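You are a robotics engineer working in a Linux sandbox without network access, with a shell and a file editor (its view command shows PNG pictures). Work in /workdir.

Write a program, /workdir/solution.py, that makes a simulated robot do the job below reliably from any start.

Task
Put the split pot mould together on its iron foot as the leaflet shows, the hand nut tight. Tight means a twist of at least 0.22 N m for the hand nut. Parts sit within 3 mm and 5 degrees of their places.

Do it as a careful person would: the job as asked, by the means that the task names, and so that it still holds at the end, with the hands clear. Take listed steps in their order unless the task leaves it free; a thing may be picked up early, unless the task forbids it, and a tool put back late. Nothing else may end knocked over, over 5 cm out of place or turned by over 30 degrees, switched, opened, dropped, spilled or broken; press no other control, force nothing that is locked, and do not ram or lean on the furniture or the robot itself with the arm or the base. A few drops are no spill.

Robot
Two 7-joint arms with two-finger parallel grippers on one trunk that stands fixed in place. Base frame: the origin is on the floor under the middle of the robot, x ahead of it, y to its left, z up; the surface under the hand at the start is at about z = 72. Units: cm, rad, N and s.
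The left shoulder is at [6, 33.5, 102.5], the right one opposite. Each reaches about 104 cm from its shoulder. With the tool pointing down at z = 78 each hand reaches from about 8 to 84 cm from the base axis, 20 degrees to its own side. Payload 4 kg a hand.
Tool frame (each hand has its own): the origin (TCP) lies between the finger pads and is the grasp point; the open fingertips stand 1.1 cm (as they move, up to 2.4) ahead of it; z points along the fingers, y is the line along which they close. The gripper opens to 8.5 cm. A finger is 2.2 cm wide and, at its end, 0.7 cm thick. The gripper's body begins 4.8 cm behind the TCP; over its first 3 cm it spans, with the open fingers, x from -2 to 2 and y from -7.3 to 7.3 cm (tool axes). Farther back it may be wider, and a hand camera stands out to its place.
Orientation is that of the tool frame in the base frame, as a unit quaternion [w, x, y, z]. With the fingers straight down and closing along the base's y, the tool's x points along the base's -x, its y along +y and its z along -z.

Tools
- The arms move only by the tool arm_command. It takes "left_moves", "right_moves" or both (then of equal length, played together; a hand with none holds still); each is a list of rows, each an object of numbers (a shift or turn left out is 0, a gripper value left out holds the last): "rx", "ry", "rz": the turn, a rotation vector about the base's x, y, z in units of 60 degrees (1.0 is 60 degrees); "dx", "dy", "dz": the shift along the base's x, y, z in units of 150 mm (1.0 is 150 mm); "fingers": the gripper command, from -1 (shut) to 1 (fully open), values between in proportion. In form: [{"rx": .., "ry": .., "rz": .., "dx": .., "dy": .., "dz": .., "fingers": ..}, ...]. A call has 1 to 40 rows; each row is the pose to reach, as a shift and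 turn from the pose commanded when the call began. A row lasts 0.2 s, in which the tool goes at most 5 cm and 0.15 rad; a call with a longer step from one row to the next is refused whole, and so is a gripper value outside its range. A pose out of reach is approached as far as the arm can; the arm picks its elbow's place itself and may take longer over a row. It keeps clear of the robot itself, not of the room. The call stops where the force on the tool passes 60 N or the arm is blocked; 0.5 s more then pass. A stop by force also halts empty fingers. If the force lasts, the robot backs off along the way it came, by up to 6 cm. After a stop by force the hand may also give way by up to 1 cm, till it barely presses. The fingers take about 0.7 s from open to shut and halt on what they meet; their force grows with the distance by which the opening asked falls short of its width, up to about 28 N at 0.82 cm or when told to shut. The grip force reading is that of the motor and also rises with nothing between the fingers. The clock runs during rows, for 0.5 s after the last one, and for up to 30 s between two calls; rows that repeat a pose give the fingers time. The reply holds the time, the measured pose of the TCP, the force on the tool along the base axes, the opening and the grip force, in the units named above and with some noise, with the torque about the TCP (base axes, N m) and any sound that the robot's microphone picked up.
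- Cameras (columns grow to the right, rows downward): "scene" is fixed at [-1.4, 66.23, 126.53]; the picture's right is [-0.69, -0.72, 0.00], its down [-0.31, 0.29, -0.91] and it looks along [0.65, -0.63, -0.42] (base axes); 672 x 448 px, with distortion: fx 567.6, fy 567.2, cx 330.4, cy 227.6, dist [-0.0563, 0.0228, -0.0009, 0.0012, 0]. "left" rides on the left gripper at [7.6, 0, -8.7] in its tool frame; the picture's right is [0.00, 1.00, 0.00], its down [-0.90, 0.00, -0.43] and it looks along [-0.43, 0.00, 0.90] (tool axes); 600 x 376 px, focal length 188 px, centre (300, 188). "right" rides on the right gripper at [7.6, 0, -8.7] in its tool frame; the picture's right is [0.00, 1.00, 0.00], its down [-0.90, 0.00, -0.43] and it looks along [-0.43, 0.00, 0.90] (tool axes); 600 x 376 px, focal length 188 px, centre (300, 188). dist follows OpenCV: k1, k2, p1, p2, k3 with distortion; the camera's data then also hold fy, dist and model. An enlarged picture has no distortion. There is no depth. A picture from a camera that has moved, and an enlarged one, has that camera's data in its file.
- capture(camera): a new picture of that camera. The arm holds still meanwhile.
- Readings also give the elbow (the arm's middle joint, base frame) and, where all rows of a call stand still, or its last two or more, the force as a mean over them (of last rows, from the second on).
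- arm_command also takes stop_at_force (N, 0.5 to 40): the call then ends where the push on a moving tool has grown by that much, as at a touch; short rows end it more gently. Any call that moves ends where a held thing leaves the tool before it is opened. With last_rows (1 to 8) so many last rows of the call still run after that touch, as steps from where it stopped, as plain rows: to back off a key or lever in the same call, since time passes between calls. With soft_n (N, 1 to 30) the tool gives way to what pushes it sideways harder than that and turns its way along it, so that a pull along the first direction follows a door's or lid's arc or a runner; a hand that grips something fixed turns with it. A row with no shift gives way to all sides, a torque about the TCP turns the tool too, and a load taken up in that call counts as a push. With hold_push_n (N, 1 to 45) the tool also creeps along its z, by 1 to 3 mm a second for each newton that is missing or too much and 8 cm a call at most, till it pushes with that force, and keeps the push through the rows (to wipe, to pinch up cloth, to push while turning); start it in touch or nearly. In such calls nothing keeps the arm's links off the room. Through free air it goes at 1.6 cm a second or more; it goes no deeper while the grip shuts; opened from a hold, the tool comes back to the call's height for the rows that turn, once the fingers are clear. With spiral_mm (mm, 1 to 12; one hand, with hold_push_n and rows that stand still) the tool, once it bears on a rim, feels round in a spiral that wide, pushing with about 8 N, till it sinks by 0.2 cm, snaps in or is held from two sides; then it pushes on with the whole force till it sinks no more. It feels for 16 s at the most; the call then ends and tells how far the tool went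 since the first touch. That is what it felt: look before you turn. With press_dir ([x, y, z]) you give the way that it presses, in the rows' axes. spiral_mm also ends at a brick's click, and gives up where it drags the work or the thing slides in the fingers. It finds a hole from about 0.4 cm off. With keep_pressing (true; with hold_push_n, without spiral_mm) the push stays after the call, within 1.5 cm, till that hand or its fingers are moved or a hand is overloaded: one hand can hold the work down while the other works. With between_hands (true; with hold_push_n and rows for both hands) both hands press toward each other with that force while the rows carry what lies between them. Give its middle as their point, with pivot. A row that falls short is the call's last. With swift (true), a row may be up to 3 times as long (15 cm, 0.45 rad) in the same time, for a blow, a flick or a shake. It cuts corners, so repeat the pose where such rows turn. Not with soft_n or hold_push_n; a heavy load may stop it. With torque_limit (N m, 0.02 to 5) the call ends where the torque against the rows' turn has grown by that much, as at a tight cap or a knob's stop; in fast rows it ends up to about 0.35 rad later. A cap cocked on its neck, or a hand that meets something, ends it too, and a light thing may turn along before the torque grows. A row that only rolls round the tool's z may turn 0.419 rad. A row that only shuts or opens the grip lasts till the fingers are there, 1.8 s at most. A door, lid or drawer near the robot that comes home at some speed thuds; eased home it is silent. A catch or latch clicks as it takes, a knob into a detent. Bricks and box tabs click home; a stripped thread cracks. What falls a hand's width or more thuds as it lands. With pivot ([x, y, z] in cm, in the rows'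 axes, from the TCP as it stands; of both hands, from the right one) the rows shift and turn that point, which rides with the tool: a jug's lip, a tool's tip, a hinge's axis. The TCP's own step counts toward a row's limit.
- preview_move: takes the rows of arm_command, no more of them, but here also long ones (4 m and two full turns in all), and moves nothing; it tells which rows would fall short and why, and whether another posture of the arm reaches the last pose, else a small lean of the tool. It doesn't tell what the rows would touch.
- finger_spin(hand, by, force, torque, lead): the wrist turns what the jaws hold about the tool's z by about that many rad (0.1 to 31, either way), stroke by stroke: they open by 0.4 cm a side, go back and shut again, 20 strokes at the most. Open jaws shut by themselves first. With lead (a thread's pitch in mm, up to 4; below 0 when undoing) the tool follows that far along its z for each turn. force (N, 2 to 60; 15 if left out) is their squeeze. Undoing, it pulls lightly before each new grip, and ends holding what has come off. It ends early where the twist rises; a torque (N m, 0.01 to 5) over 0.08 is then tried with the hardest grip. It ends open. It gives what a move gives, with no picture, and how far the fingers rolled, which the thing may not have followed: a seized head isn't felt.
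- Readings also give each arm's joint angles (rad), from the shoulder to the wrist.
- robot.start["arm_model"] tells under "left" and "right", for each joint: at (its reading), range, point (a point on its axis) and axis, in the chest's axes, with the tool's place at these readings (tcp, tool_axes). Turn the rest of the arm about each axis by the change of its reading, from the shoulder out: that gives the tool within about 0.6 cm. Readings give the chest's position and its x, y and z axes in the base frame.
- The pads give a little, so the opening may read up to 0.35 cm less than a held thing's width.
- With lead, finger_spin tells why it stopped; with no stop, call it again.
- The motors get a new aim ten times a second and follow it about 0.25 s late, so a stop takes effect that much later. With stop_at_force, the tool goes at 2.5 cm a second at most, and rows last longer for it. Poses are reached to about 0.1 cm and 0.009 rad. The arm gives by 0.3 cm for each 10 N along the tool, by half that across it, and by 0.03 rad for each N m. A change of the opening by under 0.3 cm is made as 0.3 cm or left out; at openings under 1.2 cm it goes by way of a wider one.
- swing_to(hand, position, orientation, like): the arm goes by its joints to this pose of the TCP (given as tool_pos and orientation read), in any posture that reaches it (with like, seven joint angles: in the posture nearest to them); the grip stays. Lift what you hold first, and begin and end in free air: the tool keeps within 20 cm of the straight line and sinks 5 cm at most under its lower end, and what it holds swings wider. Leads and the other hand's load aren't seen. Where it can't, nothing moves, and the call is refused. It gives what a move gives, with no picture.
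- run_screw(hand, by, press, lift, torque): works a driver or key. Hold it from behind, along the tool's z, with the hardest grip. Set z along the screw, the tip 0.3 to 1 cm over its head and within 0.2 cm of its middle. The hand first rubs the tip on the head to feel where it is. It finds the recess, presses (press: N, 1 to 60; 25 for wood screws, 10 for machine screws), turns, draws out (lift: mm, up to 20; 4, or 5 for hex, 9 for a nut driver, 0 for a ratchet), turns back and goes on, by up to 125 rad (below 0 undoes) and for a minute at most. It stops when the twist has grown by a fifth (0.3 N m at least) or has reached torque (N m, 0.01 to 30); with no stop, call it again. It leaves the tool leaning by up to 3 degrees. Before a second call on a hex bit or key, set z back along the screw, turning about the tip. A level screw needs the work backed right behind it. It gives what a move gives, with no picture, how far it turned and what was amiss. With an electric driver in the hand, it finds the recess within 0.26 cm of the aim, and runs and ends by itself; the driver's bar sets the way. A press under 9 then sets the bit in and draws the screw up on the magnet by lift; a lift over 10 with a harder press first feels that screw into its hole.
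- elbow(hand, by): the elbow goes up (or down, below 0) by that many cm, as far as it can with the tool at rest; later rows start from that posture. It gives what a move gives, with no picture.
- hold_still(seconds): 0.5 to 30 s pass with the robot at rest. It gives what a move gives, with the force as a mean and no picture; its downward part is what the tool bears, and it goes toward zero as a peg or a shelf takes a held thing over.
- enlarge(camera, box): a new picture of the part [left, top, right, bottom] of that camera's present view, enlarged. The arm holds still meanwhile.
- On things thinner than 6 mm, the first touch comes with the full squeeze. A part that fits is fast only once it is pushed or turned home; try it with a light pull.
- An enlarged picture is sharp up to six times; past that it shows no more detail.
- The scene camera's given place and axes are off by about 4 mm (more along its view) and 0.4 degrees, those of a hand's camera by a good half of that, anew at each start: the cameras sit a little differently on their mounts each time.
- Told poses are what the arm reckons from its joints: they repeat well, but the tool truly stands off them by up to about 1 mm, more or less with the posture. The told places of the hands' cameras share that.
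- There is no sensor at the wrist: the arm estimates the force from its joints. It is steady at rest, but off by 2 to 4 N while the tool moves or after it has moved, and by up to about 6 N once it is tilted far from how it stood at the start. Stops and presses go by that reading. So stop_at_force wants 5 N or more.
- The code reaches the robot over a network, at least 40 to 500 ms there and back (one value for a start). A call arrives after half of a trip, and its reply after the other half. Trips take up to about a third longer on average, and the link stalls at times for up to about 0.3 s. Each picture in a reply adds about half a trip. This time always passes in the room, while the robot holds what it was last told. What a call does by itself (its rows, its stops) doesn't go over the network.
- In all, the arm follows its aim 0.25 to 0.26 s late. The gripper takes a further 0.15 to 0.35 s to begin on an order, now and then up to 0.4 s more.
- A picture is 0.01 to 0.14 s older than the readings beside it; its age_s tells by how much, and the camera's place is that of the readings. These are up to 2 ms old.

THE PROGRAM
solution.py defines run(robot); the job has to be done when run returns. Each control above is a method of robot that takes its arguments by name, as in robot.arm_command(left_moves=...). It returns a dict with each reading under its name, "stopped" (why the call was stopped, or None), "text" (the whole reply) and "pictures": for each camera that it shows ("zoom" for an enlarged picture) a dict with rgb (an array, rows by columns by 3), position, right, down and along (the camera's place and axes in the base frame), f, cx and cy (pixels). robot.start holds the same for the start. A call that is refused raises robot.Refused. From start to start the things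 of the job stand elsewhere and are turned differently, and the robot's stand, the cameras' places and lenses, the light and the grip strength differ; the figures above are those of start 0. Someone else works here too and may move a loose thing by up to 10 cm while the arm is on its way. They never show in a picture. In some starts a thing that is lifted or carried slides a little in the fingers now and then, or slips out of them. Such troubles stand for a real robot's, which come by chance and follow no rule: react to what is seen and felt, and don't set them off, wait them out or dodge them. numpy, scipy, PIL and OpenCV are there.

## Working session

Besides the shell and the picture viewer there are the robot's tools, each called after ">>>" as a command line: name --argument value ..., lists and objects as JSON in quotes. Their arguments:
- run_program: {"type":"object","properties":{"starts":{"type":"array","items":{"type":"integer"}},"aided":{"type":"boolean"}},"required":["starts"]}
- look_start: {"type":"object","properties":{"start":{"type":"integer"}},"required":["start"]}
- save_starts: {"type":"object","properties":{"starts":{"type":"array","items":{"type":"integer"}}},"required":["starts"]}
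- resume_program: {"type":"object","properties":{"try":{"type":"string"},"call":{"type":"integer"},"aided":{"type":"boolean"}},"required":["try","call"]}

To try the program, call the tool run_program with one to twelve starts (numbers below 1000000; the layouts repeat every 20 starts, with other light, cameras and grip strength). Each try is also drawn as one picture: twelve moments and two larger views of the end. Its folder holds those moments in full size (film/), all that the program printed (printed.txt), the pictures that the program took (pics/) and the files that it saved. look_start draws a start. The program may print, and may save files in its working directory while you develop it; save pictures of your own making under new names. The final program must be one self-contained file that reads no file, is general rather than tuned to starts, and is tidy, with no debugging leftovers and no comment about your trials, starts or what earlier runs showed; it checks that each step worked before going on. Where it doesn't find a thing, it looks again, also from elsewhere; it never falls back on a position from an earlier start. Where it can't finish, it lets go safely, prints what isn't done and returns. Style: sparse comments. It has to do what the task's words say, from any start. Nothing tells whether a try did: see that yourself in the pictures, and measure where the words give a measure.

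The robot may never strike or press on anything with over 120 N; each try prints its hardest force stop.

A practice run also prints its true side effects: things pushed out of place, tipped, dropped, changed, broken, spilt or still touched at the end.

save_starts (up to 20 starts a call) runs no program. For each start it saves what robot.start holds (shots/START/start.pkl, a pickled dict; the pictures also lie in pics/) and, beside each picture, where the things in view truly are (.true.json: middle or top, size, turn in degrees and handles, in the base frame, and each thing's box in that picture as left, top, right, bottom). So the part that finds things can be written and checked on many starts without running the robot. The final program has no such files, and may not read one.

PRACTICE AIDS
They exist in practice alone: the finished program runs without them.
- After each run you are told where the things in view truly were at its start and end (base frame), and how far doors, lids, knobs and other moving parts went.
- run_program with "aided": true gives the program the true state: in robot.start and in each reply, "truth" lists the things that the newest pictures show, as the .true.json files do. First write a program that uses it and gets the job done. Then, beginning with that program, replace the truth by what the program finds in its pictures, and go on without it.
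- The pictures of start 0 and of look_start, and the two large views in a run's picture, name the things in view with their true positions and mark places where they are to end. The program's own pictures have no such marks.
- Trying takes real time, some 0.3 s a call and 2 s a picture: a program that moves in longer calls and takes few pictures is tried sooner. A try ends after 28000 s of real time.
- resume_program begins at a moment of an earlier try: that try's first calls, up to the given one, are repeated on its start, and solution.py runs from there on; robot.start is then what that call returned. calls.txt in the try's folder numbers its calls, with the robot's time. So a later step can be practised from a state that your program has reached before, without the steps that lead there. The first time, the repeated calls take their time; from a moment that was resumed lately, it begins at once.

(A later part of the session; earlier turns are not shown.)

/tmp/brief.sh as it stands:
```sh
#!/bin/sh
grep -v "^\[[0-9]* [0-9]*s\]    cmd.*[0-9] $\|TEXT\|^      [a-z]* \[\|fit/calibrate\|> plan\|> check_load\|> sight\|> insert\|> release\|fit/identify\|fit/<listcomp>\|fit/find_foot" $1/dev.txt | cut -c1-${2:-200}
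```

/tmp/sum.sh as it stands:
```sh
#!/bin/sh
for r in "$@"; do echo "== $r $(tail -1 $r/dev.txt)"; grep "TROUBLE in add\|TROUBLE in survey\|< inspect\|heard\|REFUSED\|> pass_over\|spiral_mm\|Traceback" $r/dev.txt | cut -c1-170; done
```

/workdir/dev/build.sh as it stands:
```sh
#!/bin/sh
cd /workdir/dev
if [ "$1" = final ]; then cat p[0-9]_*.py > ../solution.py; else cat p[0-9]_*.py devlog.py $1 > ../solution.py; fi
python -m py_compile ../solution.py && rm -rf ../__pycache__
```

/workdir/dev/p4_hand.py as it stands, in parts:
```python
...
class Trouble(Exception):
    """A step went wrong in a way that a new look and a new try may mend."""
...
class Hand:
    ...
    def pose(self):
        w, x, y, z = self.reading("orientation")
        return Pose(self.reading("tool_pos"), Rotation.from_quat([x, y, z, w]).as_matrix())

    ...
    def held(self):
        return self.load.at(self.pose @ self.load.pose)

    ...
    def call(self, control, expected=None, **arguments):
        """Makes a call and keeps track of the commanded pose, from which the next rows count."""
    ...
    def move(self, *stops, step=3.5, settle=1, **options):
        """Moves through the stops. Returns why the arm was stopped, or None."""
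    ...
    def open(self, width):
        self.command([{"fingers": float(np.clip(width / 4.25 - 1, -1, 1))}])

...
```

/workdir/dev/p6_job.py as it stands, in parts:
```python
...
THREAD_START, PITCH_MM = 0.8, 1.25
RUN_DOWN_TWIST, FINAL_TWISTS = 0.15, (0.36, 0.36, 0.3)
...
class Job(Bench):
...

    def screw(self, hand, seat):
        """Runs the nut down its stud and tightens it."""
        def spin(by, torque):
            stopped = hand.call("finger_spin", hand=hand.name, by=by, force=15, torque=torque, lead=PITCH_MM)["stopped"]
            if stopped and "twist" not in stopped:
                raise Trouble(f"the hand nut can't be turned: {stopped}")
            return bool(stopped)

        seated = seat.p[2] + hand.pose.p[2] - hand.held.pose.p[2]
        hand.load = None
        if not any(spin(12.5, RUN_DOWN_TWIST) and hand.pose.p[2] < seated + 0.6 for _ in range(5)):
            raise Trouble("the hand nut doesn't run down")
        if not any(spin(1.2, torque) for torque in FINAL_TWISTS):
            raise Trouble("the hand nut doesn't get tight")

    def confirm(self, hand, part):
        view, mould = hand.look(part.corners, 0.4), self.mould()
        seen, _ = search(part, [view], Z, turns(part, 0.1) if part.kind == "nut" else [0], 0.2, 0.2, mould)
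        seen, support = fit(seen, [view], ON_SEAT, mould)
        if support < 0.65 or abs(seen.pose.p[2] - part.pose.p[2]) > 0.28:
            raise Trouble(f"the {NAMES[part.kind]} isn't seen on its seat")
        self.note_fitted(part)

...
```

```bash
cd /workdir/dev; ./build.sh
```

```text
(no output)
```

>>> run_program --starts '[113,114,115,116,117,118,119,120,124,129]'

```text
start 113: the program ran to its end; ended at 552 s after 182 calls; force stops 0; side effects: none; picture: runs/022_start113/film.png
truly, at the start (base frame, cm): iron mould foot middle [37.7, 1.7, 77.8], turned 6.0 degrees; dovetailed core middle [55.9, -13.8, 75.5], turned -160.0 degrees; wide mould cheek middle [55.7, 15.6, 75.5], turned -89.0 degrees; wide mould cheek middle [49.6, 22.2, 75.5], turned 87.0 degrees; narrow mould cheek middle [51.2, -1.7, 75.5], turned 160.0 degrees; narrow mould cheek middle [45.0, -18.9, 75.5], turned -53.0 degrees; clamp plate middle [37.4, 16.3, 72.8], turned -156.0 degrees; hand nut middle [49.8, 8.3, 72.8], turned -165.0 degrees; blank plywood tag middle [43.0, 34.0, 72.1], turned -90.0 degrees; trigger of the sprayer middle [61.2, -40.1, 89.1], turned to -0.0 degrees (shut 0.0, open 20.0); rubber stamp middle [39.0, 49.0, 75.9], turned 90.0 degrees; spray head of the water sprayer middle [60.8, -42.3, 83.1], turned -100.0 degrees; leaflet middle [73.7, 16.7, 85.3], turned -94.0 degrees; sanding block middle [67.0, -14.0, 73.5], turned 80.0 degrees; small bristle brush middle [62.0, -30.0, 73.7], turned 105.0 degrees
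truly, at the end (base frame, cm): iron mould foot middle [37.5, 1.5, 77.8], turned 6.0 degrees; dovetailed core middle [37.5, 1.5, 77.1], turned -174.0 degrees; wide mould cheek middle [37.8, -2.1, 77.1], turned -84.0 degrees; wide mould cheek middle [37.1, 4.9, 77.1], turned 95.0 degrees; narrow mould cheek middle [34.1, 1.2, 77.1], turned -175.0 degrees; narrow mould cheek middle [40.9, 1.8, 77.1], turned 6.0 degrees; clamp plate middle [37.5, 1.4, 81.4], turned -161.0 degrees; hand nut middle [37.5, 1.5, 83.1], turned 151.0 degrees; spray head of the water sprayer middle [60.8, -42.3, 83.1], turned -100.0 degrees; trigger of the sprayer middle [61.2, -40.1, 89.1], turned to -0.0 degrees (shut 0.0, open 20.0); rubber stamp middle [39.0, 49.0, 75.9], turned 90.0 degrees; water sprayer middle [60.5, -44.0, 79.8], turned -100.0 degrees; blank plywood tag middle [43.0, 34.0, 72.1], turned -90.0 degrees; ink pad middle [43.0, 62.0, 72.8], turned -90.0 degrees; small bristle brush middle [62.0, -30.0, 73.7], turned 105.0 degrees
truly, parts that move: trigger of the sprayer turns from 0 (shut) to 20 (open) degrees: -0 at the start, -0 to -0 on the way, -0 at the end
The mould is together and the hand nut is tight.

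start 114: the program ran to its end; ended at 610 s after 213 calls; force stops 0; side effects: none; picture: runs/022_start114/film.png
truly, at the start (base frame, cm): iron mould foot middle [58.4, -1.3, 77.8], turned -89.0 degrees; dovetailed core middle [53.8, -12.0, 75.5], turned -162.0 degrees; wide mould cheek middle [62.0, 18.1, 75.5], turned -145.0 degrees; wide mould cheek middle [50.9, 20.9, 75.5], turned -173.0 degrees; narrow mould cheek middle [68.4, -7.0, 75.5], turned -22.0 degrees; narrow mould cheek middle [45.1, -13.2, 75.5], turned -173.0 degrees; clamp plate middle [46.3, 1.2, 72.8], turned 75.0 degrees; hand nut middle [43.7, 24.3, 72.8], turned 89.0 degrees; trigger of the sprayer middle [71.2, -40.1, 89.1], turned to -0.0 degrees (shut 0.0, open 20.0); spray head of the water sprayer middle [70.8, -42.3, 83.1], turned -100.0 degrees; small bristle brush middle [72.0, -30.0, 73.7], turned 105.0 degrees; water sprayer middle [70.5, -44.0, 79.8], turned -100.0 degrees; blank plywood tag middle [53.0, 34.0, 72.1], turned -90.0 degrees; sanding block middle [77.0, -14.0, 73.5], turned 80.0 degrees
truly, at the end (base frame, cm): iron mould foot middle [58.0, 8.5, 77.8], turned -90.0 degrees; dovetailed core middle [57.9, 8.5, 77.1], turned -90.0 degrees; wide mould cheek middle [57.9, 11.9, 77.1], turned 89.0 degrees; wide mould cheek middle [57.8, 5.1, 77.1], turned -92.0 degrees; narrow mould cheek middle [61.4, 8.4, 77.1], turned -1.0 degrees; narrow mould cheek middle [54.5, 8.6, 77.1], turned 179.0 degrees; clamp plate middle [57.9, 8.4, 81.4], turned 102.0 degrees; hand nut middle [58.0, 8.5, 83.1], turned 58.0 degrees; spray head of the water sprayer middle [70.8, -42.3, 83.1], turned -100.0 degrees; rubber stamp middle [49.0, 49.0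, 75.9], turned 90.0 degrees; trigger of the sprayer middle [71.2, -40.1, 89.1], turned to -0.0 degrees (shut 0.0, open 20.0); blank plywood tag middle [53.0, 34.0, 72.1], turned -90.0 degrees; ink pad middle [53.0, 62.0, 72.8], turned -90.0 degrees; water sprayer middle [70.5, -44.0, 79.8], turned -100.0 degrees
truly, parts that move: trigger of the sprayer turns from 0 (shut) to 20 (open) degrees: -0 at the start, -0 to -0 on the way, -0 at the end
The mould is together and the hand nut is tight.

start 115: the program ran to its end; ended at 567 s after 188 calls; force stops 0; side effects: none; picture: runs/022_start115/film.png
truly, at the start (base frame, cm): iron mould foot middle [51.5, -1.5, 77.8], turned -86.0 degrees; dovetailed core middle [43.7, -21.1, 75.5], turned -153.0 degrees; wide mould cheek middle [53.1, 13.4, 75.5], turned -70.0 degrees; wide mould cheek middle [56.7, 23.1, 75.5], turned -98.0 degrees; narrow mould cheek middle [48.2, -14.1, 75.5], turned 63.0 degrees; narrow mould cheek middle [63.9, -19.3, 75.5], turned -31.0 degrees; clamp plate middle [41.8, 14.5, 72.8], turned -152.0 degrees; hand nut middle [40.1, -0.8, 72.8], turned -16.0 degrees; trigger of the sprayer middle [66.2, -40.1, 89.1], turned to -0.0 degrees (shut 0.0, open 20.0); spray head of the water sprayer middle [65.8, -42.3, 83.1], turned -100.0 degrees; small bristle brush middle [67.0, -30.0, 73.7], turned 105.0 degrees; sanding block middle [72.0, -14.0, 73.5], turned 80.0 degrees; blank plywood tag middle [48.0, 34.0, 72.1], turned -90.0 degrees; water sprayer middle [65.5, -44.0, 79.8], turned -100.0 degrees; rubber stamp middle [44.0, 49.0, 75.9], turned 90.0 degrees; leaflet middle [78.4, 19.7, 85.3], turned -94.0 degrees
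truly, at the end (base frame, cm): iron mould foot middle [51.5, -1.5, 77.8], turned -86.0 degrees; dovetailed core middle [51.4, -1.5, 77.1], turned -176.0 degrees; wide mould cheek middle [51.7, -4.9, 77.1], turned -86.0 degrees; wide mould cheek middle [51.2, 1.9, 77.1], turned 94.0 degrees; narrow mould cheek middle [48.0, -1.7, 77.1], turned -176.0 degrees; narrow mould cheek middle [55.0, -1.2, 77.1], turned 4.0 degrees; clamp plate middle [51.4, -1.5, 81.4], turned -154.0 degrees; hand nut middle [51.5, -1.5, 83.1], turned -58.0 degrees; spray head of the water sprayer middle [65.8, -42.3, 83.1], turned -100.0 degrees; trigger of the sprayer middle [66.2, -40.1, 89.1], turned to -0.0 degrees (shut 0.0, open 20.0); rubber stamp middle [44.0, 49.0, 75.9], turned 90.0 degrees; water sprayer middle [65.5, -44.0, 79.8], turned -100.0 degrees; blank plywood tag middle [48.0, 34.0, 72.1], turned -90.0 degrees; ink pad middle [48.0, 62.0, 72.8], turned -90.0 degrees; small bristle brush middle [67.0, -30.0, 73.7], turned 105.0 degrees
truly, parts that move: trigger of the sprayer turns from 0 (shut) to 20 (open) degrees: -0 at the start, -0 to -0 on the way, -0 at the end
The mould is together and the hand nut is tight.

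start 116: the program ran to its end; ended at 575 s after 199 calls; force stops 0; side effects: none; picture: runs/022_start116/film.png
truly, at the start (base frame, cm): iron mould foot middle [44.3, -1.5, 77.8], turned -170.0 degrees; dovetailed core middle [45.7, 23.3, 75.5], turned -113.0 degrees; wide mould cheek middle [65.9, 15.5, 75.5], turned 13.0 degrees; wide mould cheek middle [47.7, 34.0, 75.6], turned -179.0 degrees; narrow mould cheek middle [57.4, 0.6, 75.5], turned -14.0 degrees; narrow mould cheek middle [67.7, 6.6, 75.5], turned -177.0 degrees; clamp plate middle [55.8, 18.6, 72.8], turned -127.0 degrees; hand nut middle [61.3, 31.4, 72.8], turned -59.0 degrees; trigger of the sprayer middle [71.2, -35.1, 89.1], turned to -0.0 degrees (shut 0.0, open 20.0); spray head of the water sprayer middle [70.8, -37.3, 83.1], turned -100.0 degrees; blank plywood tag middle [49.9, 42.7, 72.1], turned -97.0 degrees; rubber stamp middle [49.0, 54.0, 75.9], turned 90.0 degrees; leaflet middle [83.6, 20.3, 85.3], turned -85.0 degrees; small bristle brush middle [72.0, -25.0, 73.7], turned 105.0 degrees; water sprayer middle [70.5, -39.0, 79.8], turned -100.0 degrees
truly, at the end (base frame, cm): iron mould foot middle [44.3, -1.5, 77.8], turned -170.0 degrees; dovetailed core middle [44.4, -1.6, 77.1], turned -170.0 degrees; wide mould cheek middle [45.0, -4.9, 77.1], turned -80.0 degrees; wide mould cheek middle [43.7, 1.8, 77.1], turned 101.0 degrees; narrow mould cheek middle [47.8, -1.0, 77.1], turned 10.0 degrees; narrow mould cheek middle [41.0, -2.2, 77.1], turned -170.0 degrees; clamp plate middle [44.4, -1.5, 81.4], turned -150.0 degrees; hand nut middle [44.3, -1.5, 83.1], turned -125.0 degrees; spray head of the water sprayer middle [70.8, -37.3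, 83.1], turned -100.0 degrees; rubber stamp middle [49.0, 54.0, 75.9], turned 90.0 degrees; trigger of the sprayer middle [71.2, -35.1, 89.1], turned to -0.0 degrees (shut 0.0, open 20.0); blank plywood tag middle [49.9, 42.7, 72.1], turned -97.0 degrees; water sprayer middle [70.5, -39.0, 79.8], turned -100.0 degrees; ink pad middle [52.9, 67.0, 72.8], turned -90.0 degrees
truly, parts that move: trigger of the sprayer turns from 0 (shut) to 20 (open) degrees: -0 at the start, -0 to -0 on the way, -0 at the end
The mould is together and the hand nut is tight.

start 117: the program ran to its end; ended at 589 s after 204 calls; force stops 0; side effects: none; picture: runs/022_start117/film.png
truly, at the start (base frame, cm): iron mould foot middle [49.3, 3.0, 77.8], turned 97.0 degrees; dovetailed core middle [40.1, -14.5, 75.5], turned -4.0 degrees; wide mould cheek middle [36.6, 3.6, 75.5], turned 29.0 degrees; wide mould cheek middle [55.2, 26.2, 75.5], turned 97.0 degrees; narrow mould cheek middle [49.7, -12.9, 75.5], turned -16.0 degrees; narrow mould cheek middle [49.1, -22.0, 75.5], turned -16.0 degrees; clamp plate middle [43.4, 15.4, 72.8], turned -79.0 degrees; hand nut middle [33.7, 24.3, 72.8], turned 152.0 degrees; trigger of the sprayer middle [61.2, -40.1, 89.1], turned to -0.0 degrees (shut 0.0, open 20.0); spray head of the water sprayer middle [60.8, -42.3, 83.1], turned -100.0 degrees; sanding block middle [67.0, -14.0, 73.5], turned 80.0 degrees; small bristle brush middle [62.0, -30.0, 73.7], turned 105.0 degrees; blank plywood tag middle [43.0, 34.0, 72.1], turned -90.0 degrees; leaflet middle [72.4, 15.6, 85.3], turned -93.0 degrees
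truly, at the end (base frame, cm): iron mould foot middle [53.7, 10.1, 77.8], turned 100.0 degrees; dovetailed core middle [53.8, 10.1, 77.1], turned 10.0 degrees; wide mould cheek middle [57.1, 10.7, 77.1], turned 10.0 degrees; wide mould cheek middle [50.4, 9.6, 77.1], turned -170.0 degrees; narrow mould cheek middle [54.4, 6.8, 77.1], turned -80.0 degrees; narrow mould cheek middle [53.2, 13.5, 77.1], turned 100.0 degrees; clamp plate middle [53.8, 10.1, 81.4], turned -76.0 degrees; hand nut middle [53.7, 10.1, 83.1], turned 127.0 degrees; spray head of the water sprayer middle [60.8, -42.3, 83.1], turned -100.0 degrees; trigger of the sprayer middle [61.2, -40.1, 89.1], turned to -0.0 degrees (shut 0.0, open 20.0); rubber stamp middle [39.0, 49.0, 75.9], turned 90.0 degrees; water sprayer middle [60.5, -44.0, 79.8], turned -100.0 degrees; blank plywood tag middle [43.0, 34.0, 72.1], turned -90.0 degrees; ink pad middle [43.0, 62.0, 72.8], turned -90.0 degrees; small bristle brush middle [62.0, -30.0, 73.7], turned 105.0 degrees
truly, parts that move: trigger of the sprayer turns from 0 (shut) to 20 (open) degrees: -0 at the start, -0 to -0 on the way, -0 at the end
The mould is together and the hand nut is tight.

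start 118: the program ran to its end; ended at 642 s after 219 calls; force stops 0; side effects: none; picture: runs/022_start118/film.png
truly, at the start (base frame, cm): iron mould foot middle [46.7, -8.0, 77.8], turned 107.0 degrees; dovetailed core middle [61.6, 1.7, 75.5], turned 146.0 degrees; wide mould cheek middle [58.4, 10.6, 75.5], turned -88.0 degrees; wide mould cheek middle [49.7, 18.5, 75.5], turned -76.0 degrees; narrow mould cheek middle [62.1, -13.7, 75.5], turned 0.0 degrees; narrow mould cheek middle [48.2, -26.6, 75.5], turned -140.0 degrees; clamp plate middle [42.8, 8.7, 72.8], turned 50.0 degrees; hand nut middle [59.5, 18.3, 72.8], turned -126.0 degrees; blank plywood tag middle [53.0, 29.0, 72.1], turned -90.0 degrees; trigger of the sprayer middle [71.2, -45.1, 89.1], turned to -0.0 degrees (shut 0.0, open 20.0); spray head of the water sprayer middle [70.8, -47.3, 83.1], turned -100.0 degrees
truly, at the end (base frame, cm): iron mould foot middle [46.7, -8.0, 77.8], turned 107.0 degrees; dovetailed core middle [46.7, -8.0, 77.1], turned 107.0 degrees; wide mould cheek middle [45.7, -4.6, 77.1], turned 106.0 degrees; wide mould cheek middle [47.7, -11.3, 77.1], turned -74.0 degrees; narrow mould cheek middle [50.0, -7.1, 77.1], turned 16.0 degrees; narrow mould cheek middle [43.4, -9.0, 77.1], turned -164.0 degrees; clamp plate middle [46.6, -8.0, 81.4], turned 53.0 degrees; hand nut middle [46.7, -8.0, 83.1], turned 177.0 degrees; spray head of the water sprayer middle [70.8, -47.3, 83.1], turned -100.0 degrees; rubber stamp middle [49.0, 44.0, 75.9], turned 90.0 degrees; trigger of the sprayer middle [71.2, -45.1, 89.1], turned to -0.0 degrees (shut 0.0, open 20.0); ink pad middle [53.0, 57.0, 72.8], turned -90.0 degrees; water sprayer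 middle [70.5, -49.0, 79.8], turned -100.0 degrees; blank plywood tag middle [53.0, 29.0, 72.1], turned -90.0 degrees; small bristle brush middle [72.0, -35.0, 73.7], turned 105.0 degrees
truly, parts that move: trigger of the sprayer turns from 0 (shut) to 20 (open) degrees: -0 at the start, -0 to -0 on the way, -0 at the end
The mould is together and the hand nut is tight.

start 119: the program ran to its end; ended at 705 s after 242 calls; force stops 0; side effects: none; picture: runs/022_start119/film.png
truly, at the start (base frame, cm): iron mould foot middle [46.7, 0.5, 77.8], turned 140.0 degrees; dovetailed core middle [59.9, 7.5, 75.5], turned -114.0 degrees; wide mould cheek middle [60.4, 15.6, 75.5], turned -94.0 degrees; wide mould cheek middle [55.5, 28.9, 75.5], turned -40.0 degrees; narrow mould cheek middle [48.6, -13.9, 75.5], turned -145.0 degrees; narrow mould cheek middle [48.0, -21.2, 75.5], turned -10.0 degrees; clamp plate middle [41.2, 17.2, 72.8], turned 34.0 degrees; hand nut middle [40.9, 28.8, 72.8], turned -47.0 degrees; spray head of the water sprayer middle [65.8, -42.3, 83.1], turned -100.0 degrees; blank plywood tag middle [48.0, 34.0, 72.1], turned -90.0 degrees; small bristle brush middle [67.0, -30.0, 73.7], turned 105.0 degrees; leaflet middle [77.8, 15.4, 85.3], turned -88.0 degrees; water sprayer middle [65.5, -44.0, 79.8], turned -100.0 degrees; rubber stamp middle [44.0, 49.0, 75.9], turned 90.0 degrees; sanding block middle [72.0, -14.0, 73.5], turned 80.0 degrees
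truly, at the end (base frame, cm): iron mould foot middle [46.7, 0.5, 77.8], turned 139.0 degrees; dovetailed core middle [46.7, 0.5, 77.1], turned -130.0 degrees; wide mould cheek middle [44.0, 2.8, 77.1], turned 141.0 degrees; wide mould cheek middle [49.3, -1.6, 77.1], turned -40.0 degrees; narrow mould cheek middle [44.5, -2.1, 77.1], turned -130.0 degrees; narrow mould cheek middle [48.9, 3.2, 77.1], turned 50.0 degrees; clamp plate middle [46.7, 0.6, 81.4], turned 7.0 degrees; hand nut middle [46.7, 0.5, 83.1], turned -123.0 degrees; spray head of the water sprayer middle [65.8, -42.3, 83.1], turned -100.0 degrees; trigger of the sprayer middle [66.2, -40.1, 89.1], turned to -0.0 degrees (shut 0.0, open 20.0); rubber stamp middle [44.0, 49.0, 75.9], turned 90.0 degrees; water sprayer middle [65.5, -44.0, 79.8], turned -100.0 degrees; blank plywood tag middle [48.0, 34.0, 72.1], turned -90.0 degrees; ink pad middle [48.0, 62.0, 72.8], turned -90.0 degrees; small bristle brush middle [67.0, -30.0, 73.7], turned 105.0 degrees
truly, parts that move: trigger of the sprayer turns from 0 (shut) to 20 (open) degrees: -0 at the start, -0 to -0 on the way, -0 at the end
The mould is together and the hand nut is tight.

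start 120: the program ran to its end; ended at 706 s after 243 calls; force stops 0; side effects: none; picture: runs/022_start120/film.png
truly, at the start (base frame, cm): iron mould foot middle [45.7, 2.6, 77.8], turned 6.0 degrees; dovetailed core middle [59.7, -8.6, 75.5], turned -58.0 degrees; wide mould cheek middle [67.4, -3.5, 75.5], turned -5.0 degrees; wide mould cheek middle [58.6, 4.4, 75.5], turned 174.0 degrees; narrow mould cheek middle [66.5, 6.9, 75.5], turned -104.0 degrees; narrow mould cheek middle [52.6, -20.2, 75.5], turned -167.0 degrees; clamp plate middle [62.4, 16.2, 72.8], turned -11.0 degrees; hand nut middle [47.6, 23.3, 72.8], turned 43.0 degrees; blank plywood tag middle [53.0, 34.0, 72.1], turned -90.0 degrees; trigger of the sprayer middle [71.2, -40.1, 89.1], turned to -0.0 degrees (shut 0.0, open 20.0); spray head of the water sprayer middle [70.8, -42.3, 83.1], turned -100.0 degrees
truly, at the end (base frame, cm): iron mould foot middle [45.7, 2.6, 77.8], turned 6.0 degrees; dovetailed core middle [45.7, 2.6, 77.1], turned -84.0 degrees; wide mould cheek middle [45.4, 6.0, 77.1], turned 96.0 degrees; wide mould cheek middle [46.0, -0.9, 77.1], turned -86.0 degrees; narrow mould cheek middle [49.2, 2.9, 77.1], turned 5.0 degrees; narrow mould cheek middle [42.3, 2.2, 77.1], turned -175.0 degrees; clamp plate middle [45.8, 2.6, 81.4], turned -45.0 degrees; hand nut middle [45.7, 2.6, 83.1], turned 56.0 degrees; spray head of the water sprayer middle [70.8, -42.3, 83.1], turned -100.0 degrees; rubber stamp middle [49.0, 49.0, 75.9], turned 90.0 degrees; trigger of the sprayer middle [71.2, -40.1, 89.1], turned to -0.0 degrees (shut 0.0, open 20.0); blank plywood tag middle [53.0, 34.0, 72.1], turned -90.0 degrees; ink pad middle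 [53.0, 62.0, 72.8], turned -90.0 degrees; water sprayer middle [70.5, -44.0, 79.8], turned -100.0 degrees
truly, parts that move: trigger of the sprayer turns from 0 (shut) to 20 (open) degrees: -0 at the start, -0 to -0 on the way, -0 at the end
The mould is together and the hand nut is tight.

start 124: the program ran to its end; ended at 619 s after 207 calls; force stops 0; side effects: none; picture: runs/022_start124/film.png
truly, at the start (base frame, cm): iron mould foot middle [45.5, -2.5, 77.8], turned -12.0 degrees; dovetailed core middle [32.4, -6.7, 75.5], turned 30.0 degrees; wide mould cheek middle [49.0, 15.8, 75.5], turned 112.0 degrees; wide mould cheek middle [35.4, 36.4, 75.5], turned -42.0 degrees; narrow mould cheek middle [33.5, -15.2, 75.5], turned 8.0 degrees; narrow mould cheek middle [34.0, 0.9, 75.5], turned -33.0 degrees; clamp plate middle [35.2, 14.6, 72.8], turned 106.0 degrees; hand nut middle [58.6, 26.4, 72.8], turned -72.0 degrees; trigger of the sprayer middle [61.2, -35.1, 89.1], turned to -0.0 degrees (shut 0.0, open 20.0); spray head of the water sprayer middle [60.8, -37.3, 83.1], turned -100.0 degrees; small bristle brush middle [62.0, -25.0, 73.7], turned 105.0 degrees; blank plywood tag middle [43.0, 39.0, 72.1], turned -90.0 degrees; water sprayer middle [60.5, -39.0, 79.8], turned -100.0 degrees; sanding block middle [67.0, -9.0, 73.5], turned 80.0 degrees; leaflet middle [75.3, 21.0, 85.3], turned -89.0 degrees; rubber stamp middle [39.0, 54.0, 75.9], turned 90.0 degrees
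truly, at the end (base frame, cm): iron mould foot middle [45.5, -2.5, 77.8], turned -13.0 degrees; dovetailed core middle [45.6, -2.5, 77.1], turned -12.0 degrees; wide mould cheek middle [46.3, 0.9, 77.1], turned 78.0 degrees; wide mould cheek middle [44.9, -5.8, 77.1], turned -102.0 degrees; narrow mould cheek middle [48.9, -3.2, 77.1], turned -12.0 degrees; narrow mould cheek middle [42.2, -1.7, 77.1], turned 167.0 degrees; clamp plate middle [45.6, -2.4, 81.4], turned 106.0 degrees; hand nut middle [45.5, -2.5, 83.1], turned -149.0 degrees; spray head of the water sprayer middle [60.8, -37.3, 83.1], turned -100.0 degrees; trigger of the sprayer middle [61.2, -35.1, 89.1], turned to -0.0 degrees (shut 0.0, open 20.0); rubber stamp middle [39.0, 54.0, 75.9], turned 90.0 degrees; water sprayer middle [60.5, -39.0, 79.8], turned -100.0 degrees; blank plywood tag middle [43.0, 39.0, 72.1], turned -90.0 degrees; ink pad middle [43.0, 67.0, 72.8], turned -90.0 degrees; small bristle brush middle [62.0, -25.0, 73.7], turned 105.0 degrees
truly, parts that move: trigger of the sprayer turns from 0 (shut) to 20 (open) degrees: -0 at the start, -0 to -0 on the way, -0 at the end
The mould is together and the hand nut is tight.

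start 129: the program ran to its end; ended at 552 s after 183 calls; force stops 0; side effects: none; picture: runs/022_start129/film.png
truly, at the start (base frame, cm): iron mould foot middle [49.3, -11.8, 77.8], turned -142.0 degrees; dovetailed core middle [35.6, -6.8, 75.5], turned 9.0 degrees; wide mould cheek middle [48.2, 6.7, 75.5], turned -103.0 degrees; wide mould cheek middle [54.2, 17.6, 75.5], turned 148.0 degrees; narrow mould cheek middle [37.6, -28.5, 75.5], turned 177.0 degrees; narrow mould cheek middle [44.5, -26.5, 75.5], turned -46.0 degrees; clamp plate middle [36.1, 3.9, 72.8], turned -100.0 degrees; hand nut middle [34.2, 17.8, 72.8], turned -161.0 degrees; spray head of the water sprayer middle [60.8, -52.3, 83.1], turned -100.0 degrees; trigger of the sprayer middle [61.2, -50.1, 89.1], turned to -0.0 degrees (shut 0.0, open 20.0); water sprayer middle [60.5, -54.0, 79.8], turned -100.0 degrees; small bristle brush middle [62.0, -40.0, 73.7], turned 105.0 degrees; blank plywood tag middle [43.0, 24.0, 72.1], turned -90.0 degrees; leaflet middle [74.3, 6.2, 85.3], turned -94.0 degrees; sanding block middle [67.0, -24.0, 73.5], turned 80.0 degrees
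truly, at the end (base frame, cm): iron mould foot middle [49.3, -11.8, 77.8], turned -142.0 degrees; dovetailed core middle [49.3, -11.8, 77.1], turned -53.0 degrees; wide mould cheek middle [51.4, -14.5, 77.1], turned -53.0 degrees; wide mould cheek middle [47.2, -9.0, 77.1], turned 127.0 degrees; narrow mould cheek middle [46.6, -13.8, 77.1], turned -143.0 degrees; narrow mould cheek middle [52.1, -9.7, 77.1], turned 37.0 degrees; clamp plate middle [49.3, -11.8, 81.4], turned -97.0 degrees; hand nut middle [49.3, -11.8, 83.1], turned 151.0 degrees; spray head of the water sprayer middle [60.8, -52.3, 83.1], turned -100.0 degrees; trigger of the sprayer middle [61.2, -50.1, 89.1], turned to -0.0 degrees (shut 0.0, open 20.0); rubber stamp middle [39.0, 39.0, 75.9], turned 90.0 degrees; water sprayer middle [60.5, -54.0, 79.8], turned -100.0 degrees; ink pad middle [43.0, 52.0, 72.8], turned -90.0 degrees; small bristle brush middle [62.0, -40.0, 73.7], turned 105.0 degrees; blank plywood tag middle [43.0, 24.0, 72.1], turned -90.0 degrees
truly, parts that move: trigger of the sprayer turns from 0 (shut) to 20 (open) degrees: -0 at the start, -0 to -0 on the way, -0 at the end
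The mould is together and the hand nut is tight.
```

```bash
cd /workdir/runs; /tmp/sum.sh 022_start1*; for r in 022_*; do echo $r $(grep "finger_spin" $r/dev.txt | sed "s/.*'torque': \([0-9.]*\).*\] *F.*rolled=\([0-9.]*\).*/\1:\2/" | tr '\n' ' '); done
```

```text
== 022_start113 [182 552s] cpu 36.651508948
[40 112s]    cmd2 r {'spiral_mm': 4, 'hold_push_n': 10, 'press_dir': [0, 0, -1]} [37.5   1.59 79.95] F [-4.7 -0.2  4. ] M [ 0.09 -0.16  0.15] w 4.81 j7 0.862  the right t
== 022_start114 [213 610s] cpu 30.543578211
[39 79s] TROUBLE in add the iron foot isn't where it was seen
== 022_start115 [188 567s] cpu 28.637645692
== 022_start116 [199 575s] cpu 36.367017831
[98 192s] TROUBLE in add the wide cheek doesn't sit in the fingers as it should
== 022_start117 [204 589s] cpu 35.15437067
[23 54s] TROUBLE in add the iron foot isn't where it was seen
== 022_start118 [219 642s] cpu 35.525163896
[136 280s] TROUBLE in add the wide cheek doesn't sit in the fingers as it should
== 022_start119 [242 706s] cpu 38.278722993
[150 302s] TROUBLE in add the fingers didn't close on the clamp plate
[168 340s] < inspect cpu 0.6 suspect plate [39.8  22.79 71.94] yaw -4.1 lean 0.0 -> plate [39.83 22.71 71.94] yaw -3.2 lean 0.2 up [-0. -0.  1.]
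[211 620s] TROUBLE in add the hand nut doesn't run down
[229 660s] < inspect cpu 1.3 suspect nut [46.68  0.61 82.64] yaw 10.8 lean 0.0 -> nut [46.66  0.59 82.23] yaw 15.7 lean 0.2 up [-0.  0.  1.]
== 022_start120 [243 706s] cpu 33.158039761
[170 346s] TROUBLE in add the hand nut slipped out of the fingers
[188 391s] < inspect cpu 1.0 suspect nut [57.81 19.13 73.67] yaw -151.5 lean 180.0 -> nut [57.89 19.13 73.8 ] yaw -179.6 lean 179.8 up [-0. -0. -1.]
[198 411s] > pass_over left
== 022_start124 [207 618s] cpu 38.612521186
[177 541s] TROUBLE in add the hand nut doesn't run down
[194 574s] < inspect cpu 1.2 suspect nut [45.61 -2.42 82.68] yaw 19.1 lean 0.0 -> nut [45.49 -2.45 82.32] yaw 17.4 lean 0.2 up [0. 0. 1.]
== 022_start129 [183 552s] cpu 25.609664055
[61 140s]    cmd2 r {'spiral_mm': 4, 'hold_push_n': 10, 'press_dir': [0, 0, -1]} [ 46.8  -13.43  79.85] F [ 0.9 -3.4  7.2] M [ 0.27 -0.02  0.03] w 3.59 j7 0.456  the righ
022_start113 0.15:12.497 0.15:12.497 0.15:12.497 0.15:0.209 0.36:0.035
022_start114 0.15:12.497 0.15:12.497 0.15:12.497 0.15:0.192 0.36:0.297
022_start115 0.15:12.497 0.15:12.497 0.15:12.497 0.15:0.192 0.36:0.017
022_start116 0.15:12.497 0.15:12.497 0.15:12.497 0.15:0.035 0.36:0.035
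022_start117 0.15:12.497 0.15:12.497 0.15:12.497 0.15:0.192 0.36:0.192
022_start118 0.15:12.497 0.15:12.497 0.15:12.497 0.15:0.209 0.36:0.017
022_start119 0.15:12.497 0.15:12.497 0.15:11.903 0.15:0.017 0.15:0.017 0.15:0.0 0.36:0.017
022_start120 0.15:12.497 0.15:12.497 0.15:12.497 0.15:0.209 0.36:0.716
022_start124 0.15:12.497 0.15:12.497 0.15:12.497 0.15:0.209 0.15:0.035 0.15:0.017 0.36:0.017
022_start129 0.15:12.497 0.15:12.497 0.15:12.497 0.15:0.367 0.36:0.297
```

```bash
cd /workdir/runs; for r in 022_start119 022_start124 022_start120; do echo == $r; grep -B3 -A12 "> screw" $r/dev.txt | grep -v "TEXT" | sed "s/'force': 15, //; s/, 'lead': 1.25//" | cut -c1-190 | head -11; done; /tmp/brief.sh 022_start120 170 | grep -A8 "> add nut" | head -5; grep -B5 "TROUBLE in add the hand nut slipped" 022_start120/dev.txt | cut -c1-200
```

```text
== 022_start119
[205 396s] fit/check_mould/insert v[73] foot [46.7   0.63 71.95] yaw 140.0 lean 0.0 support 0.76
[206 398s]    cmd6 l {'stop_at_force': 7} [46.58  0.55 85.62] F [0.5 0.9 1.8] M [-0.37 -0.11  0.16] w 3.4 j7 1.223 STOP stopped in row 6 (left hand): the force on the tool changed by as much
[206 398s] < insert cpu 0.1 off [-0.   -0.1   0.74]
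[206 398s] > screw left
[207 460s]    finger_spin l {'by': 12.5, 'torque': 0.15} [46.78  0.68 85.63] F [ 1.1  0.  -0.1] M [-0.27 -0.02 -0.13] w 5.08 j7 1.248  fingers rolled=12.497 strokes=6
[208 524s]    finger_spin l {'by': 12.5, 'torque': 0.15} [46.77  0.61 85.55] F [0.4 0.9 0.4] M [-0.48 -0.1  -0.13] w 5.04 j7 1.203  fingers rolled=12.497 strokes=6
[209 596s]    finger_spin l {'by': 12.5, 'torque': 0.15} [46.63  0.63 85.5 ] F [0.6 0.9 0.2] M [-0.14 -0.08 -0.15] w 5.04 j7 0.293 STOP the twist at the wrist rose to the torque asked for fi
[210 608s]    finger_spin l {'by': 12.5, 'torque': 0.15} [46.63  0.65 85.52] F [1.5 0.  0.3] M [-0.34  0.16  0.19] w 5.04 j7 0.318 STOP the twist at the wrist rose to the torque asked for fi
[211 620s]    finger_spin l {'by': 12.5, 'torque': 0.15} [46.62  0.67 85.54] F [1.2 0.2 1. ] M [-0.27 -0.05 -0.1 ] w 5.04 j7 0.339 STOP the twist at the wrist rose to the torque asked for fi
[211 620s] TROUBLE in screw the hand nut doesn't run down
[211 620s] TROUBLE in add the hand nut doesn't run down
== 022_start124
[171 330s] fit/check_mould/insert v[62] foot [45.59 -2.54 71.98] yaw 77.8 lean 0.0 support 0.81
[172 332s]    cmd6 l {'stop_at_force': 7} [45.48 -2.62 85.74] F [-0.5  0.7  1.9] M [0.02 0.02 0.01] w 3.25 j7 0.888 STOP stopped in row 6 (left hand): the force on the tool changed by as muc
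[172 332s] < insert cpu 0.1 off [-0.09 -0.1   0.76]
[172 332s] > screw left
[173 394s]    finger_spin l {'by': 12.5, 'torque': 0.15} [45.48 -2.48 85.7 ] F [-0.8  0.   0.9] M [-0.05 -0.17 -0.14] w 4.88 j7 0.808  fingers rolled=12.497 strokes=6
[174 455s]    finger_spin l {'by': 12.5, 'torque': 0.15} [45.45 -2.56 85.59] F [-0.5 -0.2 -0.2] M [ 0.02 -0.08 -0.15] w 4.77 j7 0.737  fingers rolled=12.497 strokes=6
[175 517s]    finger_spin l {'by': 12.5, 'torque': 0.15} [45.44 -2.54 85.57] F [-1.1  1.2  0.2] M [-0.16 -0.18 -0.18] w 4.77 j7 0.668  fingers rolled=12.497 strokes=6
[176 529s]    finger_spin l {'by': 12.5, 'torque': 0.15} [45.45 -2.53 85.59] F [-0.9  0.6  0.8] M [ 0.04 -0.13 -0.13] w 4.77 j7 0.859 STOP the twist at the wrist rose to the torque asked for
[177 541s]    finger_spin l {'by': 12.5, 'torque': 0.15} [45.45 -2.53 85.6 ] F [-0.9  0.7  0.6] M [-0.06 -0.18 -0.05] w 4.77 j7 0.899 STOP the twist at the wrist rose to the torque asked for
[177 541s] TROUBLE in screw the hand nut doesn't run down
[177 541s] TROUBLE in add the hand nut doesn't run down
== 022_start120
[233 491s] fit/check_mould/insert v[77] foot [45.75  2.58 71.97] yaw 5.2 lean 0.1 support 0.76
[234 494s]    cmd6 r {'stop_at_force': 7} [45.71  2.56 85.72] F [-1.  -1.3  2.3] M [ 0.13 -0.01 -0.15] w 3.4 j7 1.487 STOP stopped in row 6 (right hand): the force on the tool changed by as 
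[234 494s] < insert cpu 0.1 off [0.07 0.01 0.79]
[234 494s] > screw right
[235 546s]    finger_spin r {'by': 12.5, 'torque': 0.15} [45.7   2.57 85.59] F [ 0.8 -0.5  0.2] M [-0.01  0.34  0.14] w 5.08 j7 -1.241  fingers rolled=12.497 strokes=5
[236 607s]    finger_spin r {'by': 12.5, 'torque': 0.15} [45.71  2.54 85.49] F [-0.6 -1.9 -0.1] M [ 0.2  -0.04 -0.18] w 5.08 j7 -1.21  fingers rolled=12.497 strokes=6
[237 670s]    finger_spin r {'by': 12.5, 'torque': 0.15} [45.64  2.54 85.32] F [-1.8 -1.9  1.4] M [ 0.14 -0.17  0.03] w 5.08 j7 -1.154  fingers rolled=12.497 strokes=6
[238 683s]    finger_spin r {'by': 12.5, 'torque': 0.15} [45.65  2.54 85.33] F [-0.3 -1.5 -1. ] M [0.23 0.09 0.07] w 5.08 j7 -1.419 STOP the twist at the wrist rose to the torque asked for f
[239 697s]    finger_spin r {'by': 1.2, 'torque': 0.36} [45.67  2.61 85.45] F [-0.6 -1.6 -0.1] M [ 0.1  -0.01  0.06] w 5.08 j7 -1.522 STOP the twist at the wrist rose to the torque asked for
[239 697s] > release right
[240 698s]    cmd1 r  [45.66  2.61 85.45] F [-0.7 -1.5 -0.3] M [ 0.09 -0.03  0.06] w 5.97 j7 -1.522 
[158 325s] > add nut
[158 325s] < plan cpu 0.2 left nut [47.6  23.22 71.97] yaw 8.3 lean 0.0 top True centre [0.   0.   0.35] z [ 0.  0. -1.] y [-0.97 -0.26  0.  ] tilt 0.00 wind 0.68 slack 1
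[160 329s] fit/measure/sight v[57] foot [45.69  2.43 72.14] yaw 5.7 lean 1.1 support 0.81
[161 329s] fit/measure/sight v[58] plate [45.84  2.57 80.71] yaw -30.3 lean 0.1 support 0.87
[161 329s] < sight cpu 1.7 seat [45.852, 2.552, 82.265] -29.85
[166 339s]    cmd6 l {'stop_at_force': 8} [47.78 23.25 74.68] F [-0.3  0.4  3.9] M [ 0.04 -0.1  -0.06] w 4.64 j7 0.56 
[167 342s]    cmd1 l  [47.78 23.26 74.68] F [-0.1  0.5  3.8] M [ 0.02 -0.05 -0.05] w 3.27 j7 0.557 
[168 343s]    cmd3 l  [47.79 23.22 75.71] F [0.2 2.  0.1] M [-0.17  0.29 -0.02] w 3.27 j7 0.562 
[169 345s]    cmd8 l  [61.7  23.32 75.65] F [0.3 1.3 2.7] M [-0.09  0.16 -0.03] w 3.16 j7 0.696 
[170 346s]    cmd10 l  [61.79 23.27 85.67] F [ 0.7 -0.1  0.7] M [ 0.07  0.17 -0.02] w 0.0 j7 0.733 STOP stopped in row 4 (left hand): the held thing left the tool; the commanded pose is now the measur
[170 346s] TROUBLE in add the hand nut slipped out of the fingers
```

```bash
cd /workdir/dev; python - <<'E'
s=open('p6_job.py').read()
a=s.index('    def screw(self'); b=s.index('    def confirm(')
s=s[:a]+'''    def screw(self, hand, seat):
        """Runs the nut down its stud and tightens it."""
        rolled = []

        def spin(by, torque):
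            reply = hand.call("finger_spin", hand=hand.name, by=by, force=15, torque=torque, lead=PITCH_MM)
            if reply["stopped"] and "twist" not in reply["stopped"]:
                raise Trouble(f"the hand nut can't be turned: {reply['stopped']}")
            rolled.append(reply["fingers rolled"])
            return bool(reply["stopped"])

        way = hand.held.pose.p[2] - seat.p[2]
        seated, least_roll = hand.pose.p[2] - way, (way - 0.35) * 20 * np.pi / PITCH_MM
        hand.load = None
        if not any(spin(12.5, RUN_DOWN_TWIST) and sum(rolled) > least_roll for _ in range(5)):
            raise Trouble("the hand nut doesn't run down")
        hand.move(hand.aim + Z * min(0, seated + 0.1 - hand.pose.p[2]), stop_at_force=6)
        if not any(spin(1.2, torque) for torque in FINAL_TWISTS):
            raise Trouble("the hand nut doesn't get tight")

'''+s[b:]
open('p6_job.py','w').write(s)
E
./build.sh; cd ../runs; for r in 022_start116 022_start118 021_start103; do grep -B14 "TROUBLE in add the wide cheek doesn" $r/dev.txt | grep "check_load\|cmd1 \|cmd3" | cut -c1-220; done
```

```text
[92 182s]    cmd1 l  [47.76 32.03 79.27] F [1.  1.9 2.3] M [-0.24  0.    0.05] w 3.04 j7 -1.216 
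[93 184s]    cmd3 l  [47.68 32.07 80.2 ] F [-0.1  2.8 -2.5] M [-0.37 -0.01 -0.03] w 3.04 j7 -1.227 
[95 188s] > check_load left
[96 188s] fit/check_load/g v[33] wide [56.69 29.84 84.8 ] yaw 179.3 lean 1.3 support 0.87
[96 188s] < check_load cpu 0.1 load [2.124, -0.008, 7.242] axis [-0.025, -0.007, -1.0] x [0.021, -1.0, 0.006]
[97 192s] > check_load left
[98 192s] fit/check_load/g v[34] wide [43.97  1.96 84.27] yaw 93.3 lean 0.9 support 0.93
[98 192s] TROUBLE in check_load the wide cheek doesn't sit in the fingers as it should
[130 269s]    cmd1 l  [60.28 10.78 79.32] F [ 0.2 -0.4  1.2] M [ 0.   -0.01  0.16] w 3.08 j7 -0.209 
[131 270s]    cmd3 l  [60.32 10.79 80.37] F [-0.5  0.3 -1.2] M [ 0.04 -0.14 -0.01] w 3.08 j7 -0.213 
[132 271s]    cmd1 l  [60.29 10.77 80.3 ] F [-0.6  0.2 -1.2] M [ 0.06 -0.15  0.  ] w 3.08 j7 -0.211 
[133 274s] > check_load left
[134 274s] fit/check_load/g v[46] wide [58.48 10.68 84.78] yaw -88.5 lean 0.4 support 0.95
[134 274s] < check_load cpu 0.1 load [-1.908, 0.026, 7.298] axis [-0.006, -0.001, -1.0] x [-0.012, 1.0, -0.001]
[135 280s] > check_load left
[136 280s] fit/check_load/g v[47] wide [45.7  -4.61 84.16] yaw 99.7 lean 4.4 support 0.94
[136 280s] TROUBLE in check_load the wide cheek doesn't sit in the fingers as it should
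[119 280s]    cmd3 l  [67.06  9.25 82.06] F [-0.3  0.2 -4.2] M [0.   0.06 0.11] w 4.49 j7 -0.888 
[121 285s]    cmd1 l  [67.06  9.22 79.27] F [-3.5  2.4 -0.7] M [-0.19 -0.49  0.05] w 3.08 j7 -0.888 
[122 286s]    cmd3 l  [67.09  9.24 80.3 ] F [ 0.   0.2 -3.7] M [ 0.08 -0.01 -0.06] w 3.08 j7 -0.89 
[123 289s] > check_load left
[124 289s] fit/check_load/g v[46] wide [68.53 10.45 84.78] yaw -52.0 lean 0.3 support 0.92
[124 289s] < check_load cpu 0.1 load [1.93, 0.025, 7.312] axis [-0.005, 0.0, -1.0] x [0.008, 1.0, 0.0]
[125 296s] > check_load left
[126 296s] fit/check_load/g v[47] wide [51.31 -2.14 84.22] yaw 165.7 lean 2.4 support 0.78
[126 296s] TROUBLE in check_load the wide cheek doesn't sit in the fingers as it should
```

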